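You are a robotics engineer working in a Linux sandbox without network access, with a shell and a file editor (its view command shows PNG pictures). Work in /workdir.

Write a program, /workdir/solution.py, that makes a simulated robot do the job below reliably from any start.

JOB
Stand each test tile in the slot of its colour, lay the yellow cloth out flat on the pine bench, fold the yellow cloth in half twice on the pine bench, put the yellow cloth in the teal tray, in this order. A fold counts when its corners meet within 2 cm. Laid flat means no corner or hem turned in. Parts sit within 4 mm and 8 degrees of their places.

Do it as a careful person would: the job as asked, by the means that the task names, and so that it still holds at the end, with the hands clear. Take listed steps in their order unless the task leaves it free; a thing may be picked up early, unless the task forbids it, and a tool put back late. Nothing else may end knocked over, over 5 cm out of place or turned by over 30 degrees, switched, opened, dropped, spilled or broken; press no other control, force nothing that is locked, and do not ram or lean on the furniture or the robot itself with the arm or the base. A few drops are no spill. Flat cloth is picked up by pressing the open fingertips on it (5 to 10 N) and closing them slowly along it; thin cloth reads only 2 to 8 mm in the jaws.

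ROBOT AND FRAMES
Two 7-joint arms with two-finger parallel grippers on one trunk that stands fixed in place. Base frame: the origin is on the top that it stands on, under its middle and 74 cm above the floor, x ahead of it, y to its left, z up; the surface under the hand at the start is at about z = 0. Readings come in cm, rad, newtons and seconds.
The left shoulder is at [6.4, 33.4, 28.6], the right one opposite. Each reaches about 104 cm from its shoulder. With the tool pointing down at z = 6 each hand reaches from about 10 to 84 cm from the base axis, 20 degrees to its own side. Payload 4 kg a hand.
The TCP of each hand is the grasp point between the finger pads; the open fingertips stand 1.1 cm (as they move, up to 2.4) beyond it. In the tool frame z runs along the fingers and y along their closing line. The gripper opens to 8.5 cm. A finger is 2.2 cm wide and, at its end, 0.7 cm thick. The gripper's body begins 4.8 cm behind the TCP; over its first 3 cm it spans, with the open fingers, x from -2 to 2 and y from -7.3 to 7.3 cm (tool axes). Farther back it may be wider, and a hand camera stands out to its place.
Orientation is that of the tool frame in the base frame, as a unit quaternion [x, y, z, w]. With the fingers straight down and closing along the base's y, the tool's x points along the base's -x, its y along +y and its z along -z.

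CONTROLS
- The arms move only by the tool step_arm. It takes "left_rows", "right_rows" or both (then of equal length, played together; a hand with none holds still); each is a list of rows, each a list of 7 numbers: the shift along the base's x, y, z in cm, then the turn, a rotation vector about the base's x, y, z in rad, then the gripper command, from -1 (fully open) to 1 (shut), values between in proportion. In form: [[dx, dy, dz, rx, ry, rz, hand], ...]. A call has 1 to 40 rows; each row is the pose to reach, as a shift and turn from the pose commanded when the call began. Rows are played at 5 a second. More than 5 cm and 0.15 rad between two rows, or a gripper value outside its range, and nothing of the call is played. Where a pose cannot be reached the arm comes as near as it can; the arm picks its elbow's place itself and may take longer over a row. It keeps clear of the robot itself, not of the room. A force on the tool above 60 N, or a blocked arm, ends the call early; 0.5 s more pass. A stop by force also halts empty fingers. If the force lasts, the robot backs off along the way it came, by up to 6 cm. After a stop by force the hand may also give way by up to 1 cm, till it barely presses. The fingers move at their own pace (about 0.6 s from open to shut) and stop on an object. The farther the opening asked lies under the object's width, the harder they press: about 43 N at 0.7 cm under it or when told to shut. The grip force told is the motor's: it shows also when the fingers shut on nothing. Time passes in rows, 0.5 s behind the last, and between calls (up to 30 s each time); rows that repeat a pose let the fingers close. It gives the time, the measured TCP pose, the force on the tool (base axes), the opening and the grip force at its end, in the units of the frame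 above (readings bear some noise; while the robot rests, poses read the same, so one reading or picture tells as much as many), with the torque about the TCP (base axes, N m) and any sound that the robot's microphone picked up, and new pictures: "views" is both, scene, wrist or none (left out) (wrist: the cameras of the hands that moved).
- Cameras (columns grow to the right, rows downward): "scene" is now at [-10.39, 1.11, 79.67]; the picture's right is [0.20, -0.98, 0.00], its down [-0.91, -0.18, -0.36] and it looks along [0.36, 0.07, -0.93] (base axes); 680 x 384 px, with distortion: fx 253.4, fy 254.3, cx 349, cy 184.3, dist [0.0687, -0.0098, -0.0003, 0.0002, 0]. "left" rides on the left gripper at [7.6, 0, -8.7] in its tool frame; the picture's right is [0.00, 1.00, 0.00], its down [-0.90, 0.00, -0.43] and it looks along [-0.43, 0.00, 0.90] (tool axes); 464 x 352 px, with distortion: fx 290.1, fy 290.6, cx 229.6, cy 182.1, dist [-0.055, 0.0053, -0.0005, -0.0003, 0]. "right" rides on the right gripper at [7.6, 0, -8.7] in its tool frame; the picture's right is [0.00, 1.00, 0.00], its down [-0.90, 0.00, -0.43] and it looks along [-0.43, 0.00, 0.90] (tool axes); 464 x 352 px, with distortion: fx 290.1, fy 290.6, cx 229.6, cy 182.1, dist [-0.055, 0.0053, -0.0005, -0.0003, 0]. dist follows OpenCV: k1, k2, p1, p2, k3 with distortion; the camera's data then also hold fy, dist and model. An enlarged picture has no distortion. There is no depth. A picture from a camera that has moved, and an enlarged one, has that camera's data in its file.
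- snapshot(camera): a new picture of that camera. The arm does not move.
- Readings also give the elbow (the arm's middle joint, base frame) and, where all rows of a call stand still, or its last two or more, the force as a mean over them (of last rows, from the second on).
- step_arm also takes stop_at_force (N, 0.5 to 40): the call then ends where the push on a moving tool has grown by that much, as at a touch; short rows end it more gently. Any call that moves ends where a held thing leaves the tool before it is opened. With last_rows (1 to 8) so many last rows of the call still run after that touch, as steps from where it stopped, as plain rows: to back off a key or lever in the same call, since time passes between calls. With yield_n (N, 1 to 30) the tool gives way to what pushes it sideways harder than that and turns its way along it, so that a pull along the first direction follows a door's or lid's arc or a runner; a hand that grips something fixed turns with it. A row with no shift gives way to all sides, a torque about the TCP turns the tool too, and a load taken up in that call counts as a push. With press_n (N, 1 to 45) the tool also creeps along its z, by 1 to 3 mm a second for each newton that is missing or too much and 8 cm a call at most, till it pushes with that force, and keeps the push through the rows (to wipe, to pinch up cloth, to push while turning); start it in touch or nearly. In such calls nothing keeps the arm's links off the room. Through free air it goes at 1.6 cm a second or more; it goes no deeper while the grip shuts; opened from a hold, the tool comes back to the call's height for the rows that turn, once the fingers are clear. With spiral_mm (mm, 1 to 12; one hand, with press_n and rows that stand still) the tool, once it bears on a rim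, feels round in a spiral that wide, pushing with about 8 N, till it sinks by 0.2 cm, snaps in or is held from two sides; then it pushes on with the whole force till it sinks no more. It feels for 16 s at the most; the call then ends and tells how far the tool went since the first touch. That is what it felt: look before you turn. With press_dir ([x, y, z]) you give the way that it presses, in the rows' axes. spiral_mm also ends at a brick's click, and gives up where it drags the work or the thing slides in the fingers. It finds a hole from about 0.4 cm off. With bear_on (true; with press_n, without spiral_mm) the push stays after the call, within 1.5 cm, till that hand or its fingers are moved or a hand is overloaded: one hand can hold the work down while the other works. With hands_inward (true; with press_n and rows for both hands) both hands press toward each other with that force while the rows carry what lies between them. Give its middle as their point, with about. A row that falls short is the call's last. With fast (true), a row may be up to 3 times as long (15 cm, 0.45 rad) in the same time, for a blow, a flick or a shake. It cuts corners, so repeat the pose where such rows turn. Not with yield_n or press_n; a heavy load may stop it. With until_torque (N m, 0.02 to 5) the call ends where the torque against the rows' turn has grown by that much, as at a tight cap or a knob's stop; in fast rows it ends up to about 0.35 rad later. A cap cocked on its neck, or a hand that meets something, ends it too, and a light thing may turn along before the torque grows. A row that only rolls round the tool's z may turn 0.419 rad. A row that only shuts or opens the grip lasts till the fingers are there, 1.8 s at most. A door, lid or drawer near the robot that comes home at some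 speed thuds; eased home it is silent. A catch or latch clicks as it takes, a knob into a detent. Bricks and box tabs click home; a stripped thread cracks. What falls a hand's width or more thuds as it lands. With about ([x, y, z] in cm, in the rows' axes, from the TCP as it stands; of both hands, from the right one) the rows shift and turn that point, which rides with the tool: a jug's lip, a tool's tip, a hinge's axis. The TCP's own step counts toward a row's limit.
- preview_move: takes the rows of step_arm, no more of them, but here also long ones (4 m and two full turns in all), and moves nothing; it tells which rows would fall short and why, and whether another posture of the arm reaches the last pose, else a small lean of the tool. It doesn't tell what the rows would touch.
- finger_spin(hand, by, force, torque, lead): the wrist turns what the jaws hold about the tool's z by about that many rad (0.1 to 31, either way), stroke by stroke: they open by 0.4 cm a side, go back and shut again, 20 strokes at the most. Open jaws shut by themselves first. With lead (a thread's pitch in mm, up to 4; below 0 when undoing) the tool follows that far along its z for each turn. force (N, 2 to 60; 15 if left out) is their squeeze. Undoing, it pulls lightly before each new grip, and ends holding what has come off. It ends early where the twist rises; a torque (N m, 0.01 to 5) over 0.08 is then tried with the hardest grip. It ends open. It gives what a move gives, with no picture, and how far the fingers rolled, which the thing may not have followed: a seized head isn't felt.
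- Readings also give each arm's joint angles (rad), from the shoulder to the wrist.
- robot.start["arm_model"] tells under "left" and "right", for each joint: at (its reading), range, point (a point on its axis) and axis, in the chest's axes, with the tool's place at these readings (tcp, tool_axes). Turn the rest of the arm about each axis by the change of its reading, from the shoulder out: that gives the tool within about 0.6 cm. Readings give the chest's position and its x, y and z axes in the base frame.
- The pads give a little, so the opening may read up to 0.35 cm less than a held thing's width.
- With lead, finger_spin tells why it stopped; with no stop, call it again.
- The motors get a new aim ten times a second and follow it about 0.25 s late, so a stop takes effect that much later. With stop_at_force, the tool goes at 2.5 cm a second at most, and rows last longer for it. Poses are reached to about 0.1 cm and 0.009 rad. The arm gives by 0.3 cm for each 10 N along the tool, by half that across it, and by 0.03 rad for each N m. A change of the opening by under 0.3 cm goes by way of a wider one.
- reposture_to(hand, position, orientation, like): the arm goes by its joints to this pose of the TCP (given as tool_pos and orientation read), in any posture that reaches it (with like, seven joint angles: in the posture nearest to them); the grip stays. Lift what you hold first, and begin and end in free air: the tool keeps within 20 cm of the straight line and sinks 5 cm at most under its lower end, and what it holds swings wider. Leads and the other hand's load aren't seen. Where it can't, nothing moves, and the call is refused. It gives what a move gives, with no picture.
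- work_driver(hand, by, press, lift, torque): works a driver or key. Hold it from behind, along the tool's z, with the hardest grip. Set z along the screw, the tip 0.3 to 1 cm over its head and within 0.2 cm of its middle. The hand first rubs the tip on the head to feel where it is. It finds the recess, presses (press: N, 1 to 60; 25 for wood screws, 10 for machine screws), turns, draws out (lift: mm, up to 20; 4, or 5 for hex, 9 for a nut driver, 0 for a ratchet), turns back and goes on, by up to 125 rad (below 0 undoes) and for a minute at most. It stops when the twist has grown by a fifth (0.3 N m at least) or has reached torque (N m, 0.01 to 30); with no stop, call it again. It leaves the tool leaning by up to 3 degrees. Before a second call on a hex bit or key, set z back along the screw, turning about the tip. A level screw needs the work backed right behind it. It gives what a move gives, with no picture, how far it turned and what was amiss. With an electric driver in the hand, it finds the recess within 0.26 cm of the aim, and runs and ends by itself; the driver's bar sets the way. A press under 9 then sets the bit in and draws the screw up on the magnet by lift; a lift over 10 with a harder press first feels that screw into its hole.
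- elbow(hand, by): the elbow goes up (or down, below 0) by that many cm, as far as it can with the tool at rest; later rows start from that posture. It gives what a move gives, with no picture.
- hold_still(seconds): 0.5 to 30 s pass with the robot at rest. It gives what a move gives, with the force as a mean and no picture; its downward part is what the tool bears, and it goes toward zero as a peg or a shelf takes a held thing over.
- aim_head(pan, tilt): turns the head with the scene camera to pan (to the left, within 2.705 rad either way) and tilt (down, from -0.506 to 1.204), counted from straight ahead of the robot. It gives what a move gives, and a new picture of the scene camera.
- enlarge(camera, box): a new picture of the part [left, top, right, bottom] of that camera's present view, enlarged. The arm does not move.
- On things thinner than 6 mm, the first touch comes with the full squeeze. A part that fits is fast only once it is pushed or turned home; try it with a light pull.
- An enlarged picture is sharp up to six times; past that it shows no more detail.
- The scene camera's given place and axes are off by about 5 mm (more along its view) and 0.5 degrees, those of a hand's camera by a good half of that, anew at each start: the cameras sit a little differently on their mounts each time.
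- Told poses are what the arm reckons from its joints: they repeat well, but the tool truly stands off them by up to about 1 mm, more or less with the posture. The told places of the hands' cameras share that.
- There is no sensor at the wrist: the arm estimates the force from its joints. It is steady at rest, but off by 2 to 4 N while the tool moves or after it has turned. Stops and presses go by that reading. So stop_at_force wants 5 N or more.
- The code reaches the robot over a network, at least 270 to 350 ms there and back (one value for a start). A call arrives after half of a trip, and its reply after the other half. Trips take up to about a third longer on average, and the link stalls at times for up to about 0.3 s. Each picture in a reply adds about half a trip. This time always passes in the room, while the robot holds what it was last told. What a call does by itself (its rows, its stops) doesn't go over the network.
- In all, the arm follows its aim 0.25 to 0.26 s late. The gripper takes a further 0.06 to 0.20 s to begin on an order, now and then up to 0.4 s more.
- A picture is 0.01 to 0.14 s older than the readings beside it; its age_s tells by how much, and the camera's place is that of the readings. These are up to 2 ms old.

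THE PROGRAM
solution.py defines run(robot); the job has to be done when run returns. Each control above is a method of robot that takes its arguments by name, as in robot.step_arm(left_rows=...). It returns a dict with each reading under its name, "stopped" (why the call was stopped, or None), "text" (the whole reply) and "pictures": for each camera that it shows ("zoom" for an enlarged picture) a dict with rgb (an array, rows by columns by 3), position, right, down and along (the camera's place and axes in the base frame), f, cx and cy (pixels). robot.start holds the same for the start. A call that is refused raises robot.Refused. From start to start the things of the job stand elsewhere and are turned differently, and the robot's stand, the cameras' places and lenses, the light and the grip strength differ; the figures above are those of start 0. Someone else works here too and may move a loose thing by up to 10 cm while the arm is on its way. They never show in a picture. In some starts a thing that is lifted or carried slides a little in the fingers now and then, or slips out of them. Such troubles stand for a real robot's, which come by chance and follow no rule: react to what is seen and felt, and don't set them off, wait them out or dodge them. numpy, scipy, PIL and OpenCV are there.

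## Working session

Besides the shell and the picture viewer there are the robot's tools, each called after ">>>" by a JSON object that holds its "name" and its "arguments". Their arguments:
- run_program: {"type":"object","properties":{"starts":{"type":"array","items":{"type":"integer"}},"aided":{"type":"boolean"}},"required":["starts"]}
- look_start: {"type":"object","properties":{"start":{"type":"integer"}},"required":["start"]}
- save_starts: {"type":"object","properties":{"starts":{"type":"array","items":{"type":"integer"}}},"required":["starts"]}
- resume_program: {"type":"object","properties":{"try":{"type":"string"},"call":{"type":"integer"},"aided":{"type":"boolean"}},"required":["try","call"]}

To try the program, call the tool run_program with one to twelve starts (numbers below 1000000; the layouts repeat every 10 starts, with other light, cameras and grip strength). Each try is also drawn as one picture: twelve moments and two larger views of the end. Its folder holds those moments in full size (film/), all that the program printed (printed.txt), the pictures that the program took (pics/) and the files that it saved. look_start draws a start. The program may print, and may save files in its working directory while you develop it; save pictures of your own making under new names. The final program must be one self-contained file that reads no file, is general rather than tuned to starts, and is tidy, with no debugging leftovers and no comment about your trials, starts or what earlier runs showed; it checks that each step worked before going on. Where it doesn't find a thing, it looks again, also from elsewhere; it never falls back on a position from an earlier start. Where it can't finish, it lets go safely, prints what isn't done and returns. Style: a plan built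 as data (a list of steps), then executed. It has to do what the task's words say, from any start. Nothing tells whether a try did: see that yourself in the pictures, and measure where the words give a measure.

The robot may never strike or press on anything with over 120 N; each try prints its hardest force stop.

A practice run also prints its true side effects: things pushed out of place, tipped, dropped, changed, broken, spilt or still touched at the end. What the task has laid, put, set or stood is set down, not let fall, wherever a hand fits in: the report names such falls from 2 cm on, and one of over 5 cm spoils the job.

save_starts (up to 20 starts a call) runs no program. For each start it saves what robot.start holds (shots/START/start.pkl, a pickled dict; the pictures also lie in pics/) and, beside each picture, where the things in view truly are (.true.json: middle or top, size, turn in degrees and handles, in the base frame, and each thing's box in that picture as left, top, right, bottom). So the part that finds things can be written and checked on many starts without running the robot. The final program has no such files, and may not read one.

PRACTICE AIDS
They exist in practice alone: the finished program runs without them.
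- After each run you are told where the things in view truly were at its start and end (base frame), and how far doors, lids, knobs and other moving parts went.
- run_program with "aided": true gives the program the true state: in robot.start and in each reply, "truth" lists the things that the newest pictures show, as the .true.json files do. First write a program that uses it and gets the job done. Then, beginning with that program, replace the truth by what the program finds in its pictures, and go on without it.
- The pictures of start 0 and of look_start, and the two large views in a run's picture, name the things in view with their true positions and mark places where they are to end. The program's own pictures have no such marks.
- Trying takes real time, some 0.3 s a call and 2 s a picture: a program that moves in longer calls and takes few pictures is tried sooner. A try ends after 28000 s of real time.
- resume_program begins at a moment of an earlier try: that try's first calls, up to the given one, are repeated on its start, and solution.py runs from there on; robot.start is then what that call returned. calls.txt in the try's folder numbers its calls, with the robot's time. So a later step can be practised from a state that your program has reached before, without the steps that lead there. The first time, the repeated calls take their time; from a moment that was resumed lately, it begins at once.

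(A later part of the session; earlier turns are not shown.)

```bash
cd /workdir && cat src/55_tiles.py src/65_fold.py dev/x1.py dev/hooks.py dev/rounds.py dev/build.sh; ls runs | tail -14
```

```text
# ---------------------------------------------------------------- placing the tiles

TILE_GRIP_DEPTH, TILE_GAP = 2.6, 3.4
TILE_HANG = TILE_WIDTH - TILE_GRIP_DEPTH


def find_rest(job):
    """Find the rest and, from views of it from three sides, how the right camera sits."""
    rig = job.rig
    for y in [hint[1] + 6 for hint in job.tile_hints[:1]] + [-70, -40, -90, -10]:
        views, spot = [], np.array([WORK_X, y])
        for yaw, height in ((0, 42), (PI, 36), (PI / 2, 29)):
            picture = rig.look(spot, height, [yaw], job.aside('left', spot[1] + 50))
            found = rest_in(picture, job.rest and job.rest.order)
            if found:
                job.rest, spot = found[0], found[0].middle
                views.append((picture, found[1]))
        error = camera_error(views, job.rest) if len(views) > 1 else None
        if error is not None:
            rig.camera_error = error
            job.rest = (rest_in(corrected(views[-1][0], error), job.rest.order) or [job.rest])[0]
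            return
    raise Trouble('the rest with its slots is not to be seen')


def rest_unmoved(job, picture, least):
    return len(job.rest.matches(marks_in(picture), 0.35)) >= least


def tile_yaw(angle):
    """The yaw that closes the fingers across a tile of this heading."""
    return PI / 2 + wrap(angle - PI / 2, PI)


def survey_tile(job, colour):
    """Look at the rest and round it until the tile is seen."""
    for height, turn in ((38, 0), (50, 0), (44, PI / 2), (44, -PI / 2)):
        spot = job.rest.middle + (job.tiles_at - job.rest.middle) / 2 if job.tiles_at is not None else job.rest.middle
        picture = job.rig.look(spot, height + 6 * (job.tiles_at is None), [tile_yaw(job.rest.angle + PI / 2) + turn])
        found = rest_in(picture, job.rest.order)
        if not found:
            continue
        if len(found[1]) >= 6 or not rest_unmoved(job, picture, 4):
            job.rest = found[0]
        tile = tile_in(picture, colour, job.rest, job.rest.middle, 27)
        if tile:
            return tile
    raise Trouble(f'the {colour} tile is not to be seen')


def is_seated(rest, colour, tile):
    return (abs(tile.top - SLOT_FLOOR_Z - TILE_WIDTH) < 0.1 and length(tile.middle - rest.slot(colour)) < 0.5
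            and abs(wrap(tile.angle - rest.angle - PI / 2, PI)) < 0.14)


def holds_tile(rig):
    return abs(rig.gap('right') - TILE_THICKNESS) < 0.45


def pick_tile(job, colour, tile):
    """Look again from just above a standing tile and grip its top; give the grip, or None."""
    rig = job.rig
    above = pose(tile.middle, tile.top + 5, tile_yaw(tile.angle), gap=OPEN)
    if not rig.move({'right': above}, hold=2, views='wrist'):
        return None
    near = tile_in(rig.picture('right'), colour, job.rest, tile.middle, 6)
    if not near or not near.standing or length(near.middle - tile.middle) > 1.5:
        return None
    grip = pose(near.middle, near.top - TILE_GRIP_DEPTH, tile_yaw(near.angle), gap=TILE_GAP)
    rig.move({'right': [altered(grip, z=near.top + z) for z in (4.5, 4, 3, 2, 1)]})
    if rig.move({'right': grip}, step=0.9):
        rig.move({'right': altered(grip, gap=0)}, hold=1)
        if holds_tile(rig):
            return altered(grip, gap=0)
    job.let_go(['right'], TILE_GAP)
    return None


def lower_tile(rig, floor):
    """Lower the held tile until it bears; tell whether it came down to the floor."""
    rig.move({'right': altered(rig.aim['right'], z=floor + TILE_HANG - 0.2)}, step=0.5, stop_at_force=8)
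    return rig.measured('right')[2] < floor + TILE_HANG + 0.5


def seat_tile(job, colour, grip):
    """Carry the held tile over the others and lower it into its slot, or else put it back."""
    rig, rest = job.rig, job.rest
    over = SLOT_FLOOR_Z + TILE_WIDTH + 0.6 + TILE_HANG
    above = pose(rest.slot(colour), REST_Z + 0.7 + TILE_HANG, tile_yaw(rest.angle + PI / 2))
    rig.move({'right': [altered(grip, z=over), altered(grip, z=over + 0.1), altered(above, z=over + 0.1),
                        altered(above, z=over)]}, step=2.2, hold=1, views='wrist')
    if holds_tile(rig):
        if rest_unmoved(job, rig.picture('right'), 2):
            rig.move({'right': above}, step=1.5)
            if lower_tile(rig, SLOT_FLOOR_Z):
                return job.let_go(['right'], 2.6)
        rig.move({'right': [altered(rig.aim['right'], z=over), altered(grip, z=over), altered(grip, z=grip[2] + 1.2)]}, step=2.2)
        lower_tile(rig, grip[2] - TILE_HANG)
    job.let_go(['right'], TILE_GAP)


def place_tile(job, colour):
    for _ in range(6):
        tile = survey_tile(job, colour)
        if is_seated(job.rest, colour, tile):
            return
        if not tile.standing:
            raise Trouble(f'the {colour} tile lies flat')
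        if job.tiles_at is None:
            job.tiles_at = tile.middle
        grip = pick_tile(job, colour, tile)
        if grip is not None:
            seat_tile(job, colour, grip)
    raise Trouble(f'the {colour} tile does not go into its slot')


# ---------------------------------------------------------------- folding and stowing

FOLD1_WAY = toward(np.radians(50))
FOLD2_GAP, FOLD2_FORCE, FOLD2_STEPS, FOLD2_INSET = 7.0, 10, 6, 2.4


def lay_by_crease(rig, end, way, drop, floor=0.0):
    """Lift a held crease until the cloth hangs, then drag it down along way to the poses end."""
    def station(on, z):
        return {hand: altered(p, xy=p[:2] + way * on, z=floor + z) for hand, p in end.items()}

    held, back, top = {hand: rig.aim[hand] for hand in end}, -drop - 2.5, floor + drop + 3.5
    stations = [{hand: altered(p, z=drop * 0.7) for hand, p in held.items()}]
    if len(end) == 2:
        stations += swing(held, station(back, 0), [top] * 4)
    else:
        stations += [{hand: altered(p, z=top) for hand, p in held.items()}, station(back, drop + 3.5)]
    arrived = carry(rig, stations, step=2.5, hold=2)
    arrived &= carry(rig, [station(back + 0.5, drop + 1.5), station(back + drop * 0.45, drop * 0.65),
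                           station(back + drop * 0.85, drop * 0.28), station(0, 1.0)], step=1.5)
    return arrived and holds(rig, end)


def turned(grips, turn, middle):
    """The shut grips, turned together about their middle and put with it at a new place."""
    centre, matrix = np.mean([p[:2] for p in grips.values()], 0), np.c_[toward(turn), across(toward(turn))]
    return {hand: altered(p, xy=middle + matrix @ (p[:2] - centre), yaw=p[3] + turn, lean=matrix @ p[4:6], gap=0)
            for hand, p in grips.items()}


def first_crease(job, cloth):
    """Grips at the middles of the side hems; the strip is laid aslant, where both arms reach across it."""
    middle, axis, sizes = cloth.rectangle()
    grips = {hand: eased(hand, pose(middle + side * across(axis) * (sizes[1] / 2 - 1.9), 0, heading(axis) + PI / 2, gap=4.5),
                         across(axis), 0.3) for side, hand in zip((1, -1), HANDS)}
    return grips, axis, FOLD1_WAY, job.place + [0, 4], 9, 4


def second_crease(job, cloth):
    """Grips across the strip; the hand at its open side stands upright to gather both layers."""
    middle, axis, sizes = cloth.rectangle()
    side = axis if sizes[0] < sizes[1] else across(axis)
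    side, half = side * np.sign(side @ FOLD1_WAY), sizes.min() / 2
    grips = {'left': pose(middle + side * (half - 1.8), 0, heading(side) + PI, side * 0.35, FOLD2_GAP),
             'right': pose(middle - side * (half - FOLD2_INSET), 0, heading(side), gap=FOLD2_GAP)}
    return grips, -across(side), np.array([1, 0]), job.place + [1, 0], FOLD2_FORCE, FOLD2_STEPS


def has_shape(cloth, sizes):
    spare = np.sort(cloth.rectangle()[2]) - sizes
    return spare.max() < 1.3 and spare.min() > -2.2 and misfit(cloth)[0] < 2.6


def fold_once(job, cloth, crease, before, after):
    """Fold the cloth by lifting its middle line; give it as it then lies, or None if it is askew."""
    for _ in range(4):
        if not has_shape(cloth, before):
            return None
        grips, axis, way, place, force, steps = crease(job, cloth)
        if job.hover(grips, cloth, 1.0) and pinch(job, grips, force, steps):
            gap = grips['right'][6]
            end = turned(grips, wrap(heading(way) - heading(axis)), place + way * (SIDE / 4 - gap / 2))
            kept = lay_by_crease(job.rig, end, way, SIDE / 2 - gap / 2)
            release(job.rig, HANDS, way)
            job.last_seen['cloth'] = place
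            cloth = job.find('cloth')
            return cloth if kept and has_shape(cloth, after) else None
        cloth = job.find('cloth')
    return None


def stow(job, cloth, variant):
    rig = job.rig
    tray = job.find('tray'); goal, taxis, _ = tray.rectangle()
    middle, u2, sizes = cloth.rectangle(); u1 = across(u2); d = unit(u1 + u2)
    edge2 = middle + (sizes[0] / 2 - 1.5) * u2
    spot, closing, gap, force = {0: (edge2, u1, 6.0, 12), 1: (edge2, u1, 6.0, 12), 2: (middle, u2, 8.0, 12), 3: (middle + (sizes[0] / 2 - 3.2) * u2, u1, 8.0, 12),
        4: (middle + sizes[0] / 2 * u2 + sizes[1] / 2 * u1 - 4.3 * d, across(d), 4.5, 10), 5: (middle, u1, 8.0, 12)}[variant]
    grip = min(grip_options('right', spot, closing, gap), key=lambda o: o[0] + 0.3 * abs(o[1][3] - PI))[1]
    job.hover({'right': grip}, cloth, 1.0)
    if not pinch(job, {'right': grip}, force, 6): return
    held = rig.aim['right'].copy(); end = altered(held, xy=goal + held[:2] - middle); zero = {'right': np.zeros(2)}
    if variant in (2, 3, 5):
        carry(rig, [{'right': p} for p in (altered(held, z=10), altered(end, xy=end[:2] - 3 * u2 * (variant == 3), z=10))], step=2.5, views='both')
        carry(rig, [{'right': altered(end, z=2.5)}], step=1.5)
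        iron(rig, zero, 0, zero, gap, TRAY_FLOOR_Z + 0.1)
    elif variant == 1:
        q = turned({'right': grip}, -PI / 2, goal + [0, -5])['right']
        path = [altered(held, z=3), altered(q, xy=[goal[0], middle[1] - 9], z=3), altered(q, xy=goal + [0, 12], z=5), altered(q, xy=goal + [0, 3], z=5), altered(q, z=2.5)]
        carry(rig, [{'right': p} for p in path], step=1.5, views='both')
        iron(rig, zero, 0, zero, gap, TRAY_FLOOR_Z + 0.1)
    else:
        lay_by_crease(rig, {'right': end}, u2 if variant == 0 else d, 12 if variant == 0 else 14.5, TRAY_FLOOR_Z)
        iron(rig, zero, 0, zero, gap, TRAY_FLOOR_Z + 0.1)
    job.last_seen['cloth'] = goal
    job.find('cloth')

def VARIANT(job, opened):
    if not opened: return False, False
    job.v += 1; v = [(False, True), (True, True), (False, False)][job.v % 3]; log('VARIANT lengthwise, ironed', v)
    return v

def run(robot):
    global FOLD2_GAP, FOLD2_FORCE, FOLD2_STEPS, FOLD2_INSET
    n = start_id(robot) % 12
    FOLD2_GAP, FOLD2_FORCE, FOLD2_STEPS, FOLD2_INSET = [(7, 10, 6, 2.4), (7, 16, 6, 2.4), (5, 12, 5, 2.4), (5, 18, 5, 2.4)][n % 4]
    log('variant', n, FOLD2_GAP, FOLD2_FORCE, n // 2)
    job = Job(robot); job.v = n
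    try:
        find_rest(job)
        for colour in TILE_COLOURS if n in (0, 1, 5, 10) else ():
            try: place_tile(job, colour)
            except Trouble as e: print(e)
    except Exception as e:
        log(_tb.format_exc()); print('tiles:', repr(e)); job.let_go(['right'])
    try:
        clear_tray(job); make_room(job); log('place', job.place)
        cloth = spread_cloth(job); print('flat', job.k, job.rig.state['t'], cloth_text())
        globals()['has_shape'] = lambda *a: True
        cloth = fold_once(job, cloth, first_crease, [SIDE, SIDE], [SIDE / 2, SIDE]); print('fold1', cloth_text())
        cloth = fold_once(job, cloth, second_crease, [SIDE / 2, SIDE], [SIDE / 2, SIDE / 2]); print('fold2', FOLD2_GAP, FOLD2_FORCE, cloth_text())
        stow(job, cloth, n // 2); print('stow', n // 2, cloth_text())
        return_tray(job)
    except Exception as e:
        log(_tb.format_exc()); print('cloth:', repr(e))
MAXTRY = 10
# ---- dev hooks
import json as _json, traceback as _tb, time as _time
_LOG = open('log.txt', 'w')
def log(*a):
    print(*a, file=_LOG, flush=True)
_TRUTH = {}
def true_corners():
    t = _TRUTH.get('yellow cloth'); return np.array(t['own_corners']) if t else None
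def cloth_text():
    t = _TRUTH.get('yellow cloth')
    if not t: return ''
    c = np.array(t['own_corners']); d = lambda i, j: np.linalg.norm(c[i] - c[j])
    return 'open %.2f sides %s diag %.1f %.1f z %s' % (t['lies_open'], [round(float(d(i, (i + 1) % 4)), 1) for i in range(4)], d(0, 2), d(1, 3), c[:, 2].tolist())
_call = Rig.call
def _logged(self, control, **k):
    r = _call(self, control, **k); self.n = getattr(self, 'n', 0) + 1
    for t in r.get('truth') or []:
        old = _TRUTH.get(t['name']); _TRUTH[t['name']] = t
        if old and 'centre' in t and t['name'] != 'yellow cloth' and (length(np.subtract(t['centre'], old['centre'])) > 0.15 or t.get('tilt') != old.get('tilt')):
            log('      moved', t['name'], old['centre'], '->', t['centre'], t.get('yaw'), t.get('tilt'))
    who = [f.name for f in _tb.extract_stack() if f.name not in ('_logged', 'play', 'move', 'travel', 'wrapper', '<module>', '<lambda>')][-2:]
    c = true_corners()
    log('#%d %.1f' % (self.n, self.state['t']), '/'.join(who), *['%s%s g%.2f F%.0f' % (h[0], (self.measured(h)[:6].round(2)).tolist(), self.gap(h), self.state[h + '_wrist_force'][2]) for h in HANDS if h + '_rows' in k],
        c.tolist() if c is not None and who[-1] in ('pinch', 'carry', 'release', 'stow', 'look', 'iron') else '', 'STOP ' + r['stopped'][:200] if r.get('stopped') else '')
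    if 'short' in (r.get('text') or '') or 'spiral_mm' in k: log('      TEXT', [l for l in r['text'].split('\n') if 'short' in l], [np.round(self.state[h + '_elbow']).tolist() for h in HANDS])
    return r
Rig.call = _logged
_find = Job.find
def _found(self, thing, yaws=None):
    p = _find(self, thing, yaws); r = p.rectangle()
    if thing == 'cloth':
        self.k = getattr(self, 'k', 0) + 1
        cv2.imwrite('c%02d.png' % self.k, draw_patch(p.picture, p, true=true_corners(), half=22))
        log('== cloth', self.k, 't', self.rig.state['t'], r[0].round(1), r[2].round(1), 'misfit', np.round(misfit(p), 1), cloth_text())
    else: log('== tray', r[0].round(2), round(np.degrees(heading(r[1])), 1), r[2].round(1), _TRUTH.get('teal tray', {}).get('centre'), _TRUTH.get('teal tray', {}).get('yaw'))
    return p
Job.find = _found
def _spy(name, show):
    f = globals()[name]
    def wrapper(*a, **k):
        t0 = _time.process_time(); r = f(*a, **k); log('   >', name, show(r, *a), '(%.1fs)' % (_time.process_time() - t0)); return r
    globals()[name] = wrapper
_spy('tile_in', lambda t, p, c, *a: (c, t and (t.middle.round(2).tolist(), round(float(np.degrees(t.angle % PI)), 1), t.top), [_TRUTH.get(c + ' test tile', {}).get(k) for k in ('centre', 'yaw', 'tilt')]))
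_spy('rest_in', lambda r, *a: (r and (r[0].middle.round(2).tolist(), round(float(np.degrees(r[0].angle)), 1), len(r[1])), [_TRUTH.get('curing rest', {}).get(k) for k in ('centre', 'yaw')]))
_spy('camera_error', lambda r, *a: r if r is None else r.round(4).tolist())
_spy('rest_unmoved', lambda r, *a: r)
_un = Patch.unmoved
def _unm(self, p, slack):
    r = _un(self, p, slack)
    if not r: log('   > MOVED?', self.colour)
    return r
Patch.unmoved = _unm
import sys,re
# compact per-round view of a log
for f in sys.argv[1:]:
    print('##',f); out=[]
    for l in open(f+'/log.txt'):
        if l.startswith('== cloth'):
            if out: print('    ',' '.join(out))
            out=[]; m=re.search(r'cloth (\d+) t (\S+).*misfit (\[.*?\])(?: open (\S+))?',l); print('  c%s t%s mis%s open %s'%m.groups(),end='')
        elif l.startswith('#') and re.search(r'/(pinch|carry|release|hover|let_go)',l):
            w=l.split()[2].split('/')[-1]
            if w=='hover': out.append('hov'+('!' if 'STOP' in l else '')); continue
            hs=re.findall(r'([lr])\[(.*?)\] g(\S+) F(\S+)',l)
            s=w[:2]+':'+','.join('%s%s@%s'%(h,g[1:] if g[0]=='0' else g,p.split(', ')[2]) for h,p,g,F in hs)
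            if 'STOP' in l: s+='!'+('lost' if 'left the tool' in l else 'F' if 'force' in l else 'blk')
            if w not in('release','let_go'): out.append(s)
    print('    ',' '.join(out))
#!/bin/bash
# dev/build.sh extra...   (no args: the final program)
cd /workdir
if [ $# = 0 ]; then cat src/*.py > solution.py; else cat src/*.py dev/ids_gen.py dev/draw.py dev/hooks.py "$@" > solution.py; fi
python3 -m py_compile solution.py && python3 -m pyflakes solution.py 2>/dev/null | head
016_start8
016_start9
017_start0
017_start1
017_start10
017_start11
017_start2
017_start3
017_start4
017_start5
017_start6
017_start7
017_start8
017_start9
```

```bash
cd /workdir && for n in 0 1 2 3 4 5 6 7 8 9 10 11; do echo "## $n"; grep -E '^== cloth|VARIANT' runs/017_start$n/log.txt | sed -E 's/== cloth ([0-9]+) t ([0-9.]+) (\[[^]]*\]) (\[[^]]*\]) misfit (\[[^]]*\]) open ([0-9.]+).*/c\1 t\2 sz\4 mis\5 open \6/; s/VARIANT lengthwise, ironed/V/' | tr '\n' ';' | sed 's/; *c/\n c/g' | sed -E 's/ +/ /g; s/True/T/g; s/False/F/g'; echo; done
```

```text
## 0
c1 t118.9 sz[24.9 12.3] mis[5.1 4.4] open 0.28
 c2 t145.6 sz[19.6 10.4] mis[4.2 3.1] open 0.23
 c3 t166.3 sz[19.5 10.4] mis[4.2 3. ] open 0.23
 c4 t194.0 sz[19.1 20.7] mis[10.7 8.8] open 0.30
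 c5 t220.6 sz[24. 13.6] mis[6.9 5. ] open 0.30
 c6 t254.2 sz[24.5 25.1] mis[6. 4.7] open 0.62;V (T, T)
 c7 t284.9 sz[26.9 25.1] mis[3.1 2.2] open 0.83;V (F, F)
 c8 t317.7 sz[26.9 26.8] mis[2.5 3.4] open 0.86;V (F, T)
 c9 t355.2 sz[27.3 27.9] mis[2. 1.8] open 0.92;V (T, T)
 c10 t384.5 sz[26.9 26.1] mis[3.2 2.6] open 0.86;V (F, F)
 c11 t417.5 sz[24.2 26.9] mis[2.7 2. ] open 0.80;V (F, T)
 c12 t451.3 sz[27. 26.5] mis[2.9 2.4] open 0.84;V (T, T);
## 1
c1 t121.9 sz[24.9 12.4] mis[5. 4.4] open 0.28
 c2 t150.0 sz[15. 18.7] mis[6.3 4.5] open 0.25
 c3 t171.8 sz[15. 18.5] mis[6.1 4.4] open 0.25
 c4 t203.2 sz[27. 12.8] mis[5. 3.5] open 0.35
 c5 t240.5 sz[26.3 21.5] mis[7.9 5.6] open 0.60
 c6 t273.1 sz[25.8 15.2] mis[4.4 3.2] open 0.43
 c7 t306.7 sz[27.3 18.7] mis[3.9 2.9] open 0.54
 c8 t341.4 sz[25.3 14.4] mis[5.5 4.7] open 0.38
 c9 t368.1 sz[16.6 13.9] mis[3.7 2.9] open 0.25
 c10 t378.1 sz[16.4 13.8] mis[3.9 2.8] open 0.25
 c11 t410.5 sz[23.8 13.6] mis[6.7 5.1] open 0.30
 c12 t443.7 sz[26.4 15. ] mis[2.5 2. ] open 0.45;
## 2
c1 t19.6 sz[24.4 12.5] mis[4.7 4.2] open 0.28
 c2 t41.9 sz[13. 10.7] mis[3.6 2.5] open 0.16
 c3 t61.5 sz[13. 10.6] mis[3.5 2.5] open 0.16
 c4 t68.8 sz[13. 10.7] mis[3.7 2.6] open 0.16
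 c5 t100.0 sz[17.4 13.6] mis[5.3 4. ] open 0.23
 c6 t126.2 sz[17. 11.7] mis[2.9 2.6] open 0.22
 c7 t151.6 sz[17.4 15.4] mis[5.8 4.2] open 0.28
 c8 t176.8 sz[20.5 13.2] mis[4.6 3.5] open 0.27
 c9 t206.3 sz[20.8 18.1] mis[7.5 5.8] open 0.35
 c10 t240.0 sz[18.5 26.2] mis[7.6 5.5] open 0.43
 c11 t272.8 sz[20.4 24.1] mis[6.9 5.7] open 0.50
 c12 t304.6 sz[23.7 25. ] mis[2.7 2.3] open 0.71;V (F, T);
## 3
c1 t19.7 sz[25. 12.4] mis[5.1 4.6] open 0.28
 c2 t41.8 sz[21.2 10.8] mis[5.4 4.8] open 0.24
 c3 t69.8 sz[14.6 14.2] mis[4. 2.8] open 0.23
 c4 t90.1 sz[14.5 14.2] mis[4. 2.9] open 0.23
 c5 t121.2 sz[21.7 19.9] mis[8.8 7.6] open 0.37
 c6 t146.8 sz[23.5 14.9] mis[9.2 7. ] open 0.29
 c7 t173.0 sz[20.5 19.4] mis[10. 7.5] open 0.34
 c8 t202.9 sz[22.4 12. ] mis[3. 3.] open 0.28
 c9 t229.3 sz[33.2 12.9] mis[8.5 6.4] open 0.39
 c10 t258.8 sz[22.3 15.5] mis[5.9 4.6] open 0.32
 c11 t292.2 sz[20. 24.3] mis[5.1 4.7] open 0.46
 c12 t324.4 sz[19.4 25.9] mis[7.3 8. ] open 0.38
 c13 t357.5 sz[24.9 26.8] mis[3.2 3.6] open 0.74;V (T, T);
## 4
c1 t20.1 sz[25. 12.3] mis[4.9 4.3] open 0.28
 c2 t48.3 sz[12.1 16.8] mis[4.9 4.8] open 0.22
 c3 t69.8 sz[12.1 16.8] mis[4.9 4.7] open 0.22
 c4 t96.2 sz[19.1 13.7] mis[5.2 5.4] open 0.26
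 c5 t122.2 sz[23.3 13.5] mis[3.6 3.4] open 0.34
 c6 t148.8 sz[19.7 12.1] mis[4.8 3.4] open 0.24
 c7 t179.6 sz[22.5 14.3] mis[6.9 5. ] open 0.32
 c8 t216.7 sz[19.5 24.6] mis[9.6 7.5] open 0.38
 c9 t244.6 sz[18.3 14.2] mis[3.9 4.4] open 0.27
 c10 t275.3 sz[17.5 20.9] mis[5.9 4.3] open 0.37
 c11 t301.1 sz[24.9 13.2] mis[8.6 6.6] open 0.29
 c12 t332.1 sz[22.2 23.8] mis[12.1 8.6] open 0.49;
## 5
c1 t124.6 sz[24.6 12.5] mis[4.9 4.3] open 0.28
 c2 t152.4 sz[11.1 18.6] mis[3.2 3.1] open 0.22
 c3 t174.2 sz[15.9 14.2] mis[5.6 4.2] open 0.22
 c4 t193.5 sz[16. 14.] mis[5.5 4.4] open 0.22
 c5 t224.1 sz[14.8 14.8] mis[3.5 2.5] open 0.22
 c6 t254.1 sz[17.3 24.8] mis[6.2 4.3] open 0.41
 c7 t289.4 sz[15.7 27.6] mis[2.6 2.2] open 0.54
 c8 t311.2 sz[15.2 27.3] mis[2. 1.6] open 0.51
 c9 t343.6 sz[25.5 27.8] mis[1.8 2.5] open 0.85;V (F, T)
 c10 t383.3 sz[27.6 27.5] mis[1.3 1.2] open 0.95;V (T, T)
 c11 t412.9 sz[27.4 27.4] mis[1.5 1.1] open 0.94;V (F, F)
 c12 t435.9 sz[26.7 27.3] mis[1.4 1.8] open 0.90;V (F, T)
 c13 t469.6 sz[27. 27.5] mis[1.3 1.2] open 0.94;V (T, T);
## 6
c1 t20.5 sz[24.6 12.3] mis[4.9 4.3] open 0.28
 c2 t28.6 sz[24.6 12.3] mis[5. 4.4] open 0.28
 c3 t54.5 sz[18.1 10.7] mis[3.1 4. ] open 0.21
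 c4 t75.9 sz[18. 10.6] mis[3. 3.8] open 0.21
 c5 t107.4 sz[20. 22.3] mis[9.4 7.2] open 0.40
 c6 t140.6 sz[28.4 11.4] mis[5.4 4.8] open 0.33
 c7 t168.3 sz[30.3 11. ] mis[6.4 4.5] open 0.35
 c8 t199.5 sz[22.7 12.3] mis[6.8 4.7] open 0.29
 c9 t230.4 sz[23.2 18.9] mis[12.5 8.9] open 0.35
 c10 t261.2 sz[28.7 14.1] mis[7.5 7.1] open 0.32
 c11 t295.3 sz[20.1 11.3] mis[5.6 4. ] open 0.21
 c12 t322.1 sz[22.1 13.2] mis[6.9 4.8] open 0.28
 c13 t356.0 sz[25.6 16.5] mis[5.9 4.5] open 0.44;
## 7
c1 t20.1 sz[25.1 12.2] mis[5.2 4.4] open 0.28
 c2 t46.6 sz[16.1 10.6] mis[4.1 3. ] open 0.20
 c3 t66.7 sz[16.1 10.5] mis[4.1 3.1] open 0.20
 c4 t96.2 sz[19.4 18.9] mis[8.2 6.3] open 0.35
 c5 t126.2 sz[23.2 15.9] mis[6.8 5.6] open 0.35
 c6 t151.5 sz[17. 11.2] mis[3.3 2.6] open 0.20
 c7 t181.1 sz[17.1 18. ] mis[8.2 6.1] open 0.29
 c8 t208.0 sz[25.2 15.4] mis[7.3 5.1] open 0.36
 c9 t236.3 sz[23.7 26.1] mis[6. 4.2] open 0.65;V (F, F)
 c10 t263.2 sz[23.7 27.3] mis[5.3 3.8] open 0.76;V (F, T)
 c11 t295.6 sz[27.3 28. ] mis[2. 1.7] open 0.94;V (T, T)
 c12 t325.2 sz[27.6 27.7] mis[1.7 1.8] open 0.95;V (F, F);
## 8
c1 t19.9 sz[24.8 12.3] mis[5. 4.4] open 0.28
 c2 t29.0 sz[24.9 12.2] mis[5. 4.4] open 0.28
 c3 t58.3 sz[11.3 15.6] mis[4.2 3. ] open 0.19
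 c4 t79.2 sz[11.3 15.5] mis[4.3 3. ] open 0.19
 c5 t106.3 sz[21.7 16.2] mis[9. 6.3] open 0.36
 c6 t140.5 sz[24.2 18.4] mis[4.6 3.6] open 0.49
 c7 t173.2 sz[21. 21.2] mis[4.2 3.4] open 0.52
 c8 t205.1 sz[26.2 21.3] mis[4.5 4.3] open 0.59
 c9 t239.1 sz[25.6 22.6] mis[4. 3.7] open 0.63;V (F, T)
 c10 t275.2 sz[26.2 22.5] mis[5. 3.9] open 0.66;V (T, T)
 c11 t317.7 sz[27.2 22.5] mis[3.4 2.4] open 0.74;V (F, F)
 c12 t328.2 sz[26.6 22.8] mis[3.6 3. ] open 0.74;V (F, T)
 c13 t375.8 sz[ 9.4 25.9] mis[3.8 2.8] open 0.29;
## 9
c1 t20.4 sz[25. 12.4] mis[5. 4.4] open 0.28
 c2 t47.4 sz[15.5 20.1] mis[6.4 6. ] open 0.26
 c3 t76.4 sz[21.6 13.1] mis[6. 4.3] open 0.27
 c4 t96.8 sz[21.6 13. ] mis[6. 4.2] open 0.27
 c5 t127.8 sz[16.2 14.3] mis[4.7 3.4] open 0.22
 c6 t158.1 sz[19.8 17.9] mis[9.2 6.5] open 0.33
 c7 t193.1 sz[21.3 31.1] mis[12.1 8.7] open 0.43
 c8 t225.1 sz[25.7 13.7] mis[6.9 4.9] open 0.32
 c9 t255.3 sz[10.5 17.3] mis[5.1 3.6] open 0.18
 c10 t281.5 sz[16.4 15.2] mis[3.7 4.6] open 0.24
 c11 t312.9 sz[24.5 11.6] mis[4.8 3.4] open 0.30
 c12 t343.8 sz[21.1 13.7] mis[4.3 3.9] open 0.29
 c13 t374.8 sz[20.5 13.2] mis[6.7 4.8] open 0.26;
## 10
c1 t129.0 sz[25. 12.3] mis[5.2 4.4] open 0.28
 c2 t156.3 sz[22.2 15.5] mis[9.4 7.7] open 0.27
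 c3 t177.8 sz[11.7 18.5] mis[6.5 4.7] open 0.20
 c4 t199.6 sz[11.7 18.5] mis[6.4 4.6] open 0.20
 c5 t224.9 sz[19.4 11.5] mis[4.7 3.8] open 0.21
 c6 t253.0 sz[17.4 14.6] mis[4.5 3.5] open 0.25
 c7 t280.6 sz[16.7 11.6] mis[2.8 2.7] open 0.21
 c8 t306.9 sz[17. 13.3] mis[4.9 3.6] open 0.22
 c9 t335.2 sz[30.4 13.2] mis[5.9 5.1] open 0.32
 c10 t363.3 sz[15.5 20.7] mis[7.1 7.2] open 0.28
 c11 t390.3 sz[19.5 18.5] mis[5. 5.1] open 0.33
 c12 t421.7 sz[22. 24.8] mis[9.5 8.3] open 0.42
 c13 t453.9 sz[17.8 27.3] mis[9.8 7.6] open 0.35;
## 11
c1 t20.1 sz[25. 12.3] mis[5. 4.5] open 0.28
 c2 t29.2 sz[24.9 12.3] mis[5. 4.4] open 0.28
 c3 t56.6 sz[11.1 22.3] mis[5.5 4.4] open 0.25
 c4 t79.0 sz[11.1 22. ] mis[6. 4.5] open 0.25
 c5 t113.7 sz[26.3 14.8] mis[4.4 3.3] open 0.39
 c6 t144.8 sz[27.3 13.6] mis[3.9 3.6] open 0.40
 c7 t175.4 sz[19.9 14.3] mis[3.3 2.3] open 0.32
 c8 t216.4 sz[27.9 15.3] mis[2.6 2.6] open 0.49
 c9 t243.4 sz[27.4 10.7] mis[2.9 2. ] open 0.32
 c10 t269.6 sz[24.3 12.7] mis[4.8 4.9] open 0.33
 c11 t300.8 sz[29.8 15. ] mis[9.1 6.4] open 0.36
 c12 t327.3 sz[26.9 13.2] mis[3.7 6.3] open 0.33
 c13 t361.6 sz[30.1 19.2] mis[6.8 4.8] open 0.56;
```

```bash
cd /workdir && cat dev/mont.py dev/draw.py; python3 - <<'E'
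import cv2,glob,numpy as np
for name,ns in (('a',[0,2,3,5]),('b',[7,6,4,11]),('c',[1,8,9,10])):
    rows=[]
    for n in ns:
        fs=sorted(glob.glob(f'runs/017_start{n}/c??.png'))
        ims=[cv2.resize(cv2.imread(f),(300,300),interpolation=cv2.INTER_AREA) for f in fs]
        for im,f in zip(ims,fs): cv2.putText(im,f'{n}:{f[-6:-4]}',(3,16),0,0.6,(255,255,255),2)
        ims=(ims+[np.zeros((300,300,3),np.uint8)]*12)[:12]
        rows+= [np.hstack(ims[:6]),np.hstack(ims[6:])]
    cv2.imwrite(f'tmp/m17{name}1.png',np.vstack(rows[:4])); cv2.imwrite(f'tmp/m17{name}2.png',np.vstack(rows[4:]))
E
```

```text
import sys, cv2, numpy as np
# usage: mont.py out cols height files...
out, cols, H = sys.argv[1], int(sys.argv[2]), int(sys.argv[3])
ims = []
for f in sys.argv[4:]:
    im = cv2.imread(f)
    if im is None: print('missing', f); continue
    im = cv2.resize(im, (int(im.shape[1] * H / im.shape[0]), H), interpolation=cv2.INTER_CUBIC if H > im.shape[0] else cv2.INTER_AREA)
    p = f.split('/'); lab = (p[1][:14] + ' ' if len(p) > 2 else '') + p[-1][:-4]
    cv2.putText(im, lab, (3, 13), 0, 0.45, (0, 0, 0), 3); cv2.putText(im, lab, (3, 13), 0, 0.45, (255, 255, 255), 1)
    ims.append(im)
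rows = [np.hstack(ims[i:i + cols]) for i in range(0, len(ims), cols)]
W = max(r.shape[1] for r in rows)
cv2.imwrite(out, np.vstack([np.pad(r, ((0, 0), (0, W - r.shape[1]), (0, 0))) for r in rows]))
def draw_patch(pic, cloth, doubtful=(), true=None, half=25):
    c = cloth.middle; res = 0.125
    X, Y = np.meshgrid(np.arange(c[0] + half, c[0] - half, -res), np.arange(c[1] + half, c[1] - half, -res), indexing='ij')
    uv = project(pic, np.dstack([X, Y, np.full_like(X, 0.2)])).astype(np.float32)
    im = np.ascontiguousarray(cv2.remap(pic['rgb'], uv[..., 0], uv[..., 1], cv2.INTER_CUBIC)[..., ::-1])
    px = lambda p: (int(round((c[1] + half - p[1]) / res)), int(round((c[0] + half - p[0]) / res)))
    for p in cloth.outline[::4]: im[min(max(px(p)[1], 0), len(im) - 1), min(max(px(p)[0], 0), len(im) - 1)] = (255, 0, 0)
    for k in corners_of(cloth):
        cv2.putText(im, '%.1f' % k.trueness, px(k.at), 0, 0.4, (255, 255, 255), 1)
    for i, (m, a, b) in enumerate(hems_of(cloth, doubtful)[:2]):
        cv2.line(im, px(a.at), px(b.at), (0, 0, 255) if i == 0 else (255, 128, 0), 1); cv2.putText(im, '%.2f' % m, px((a.at + b.at) / 2), 0, 0.45, (0, 0, 255), 1)
    for i, p in enumerate(true if true is not None else []): cv2.circle(im, px(p), 4, (0, 160, 0), 1)
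    r = cloth.rectangle()
    cv2.putText(im, 'A%.2f %.1fx%.1f mis %.1f %.1f %s' % (cloth.area / SIDE ** 2, *r[2], *misfit(cloth), '' if cloth.whole else 'CUT'), (3, len(im) - 5), 0, 0.5, (255, 255, 255), 1)
    return im
```

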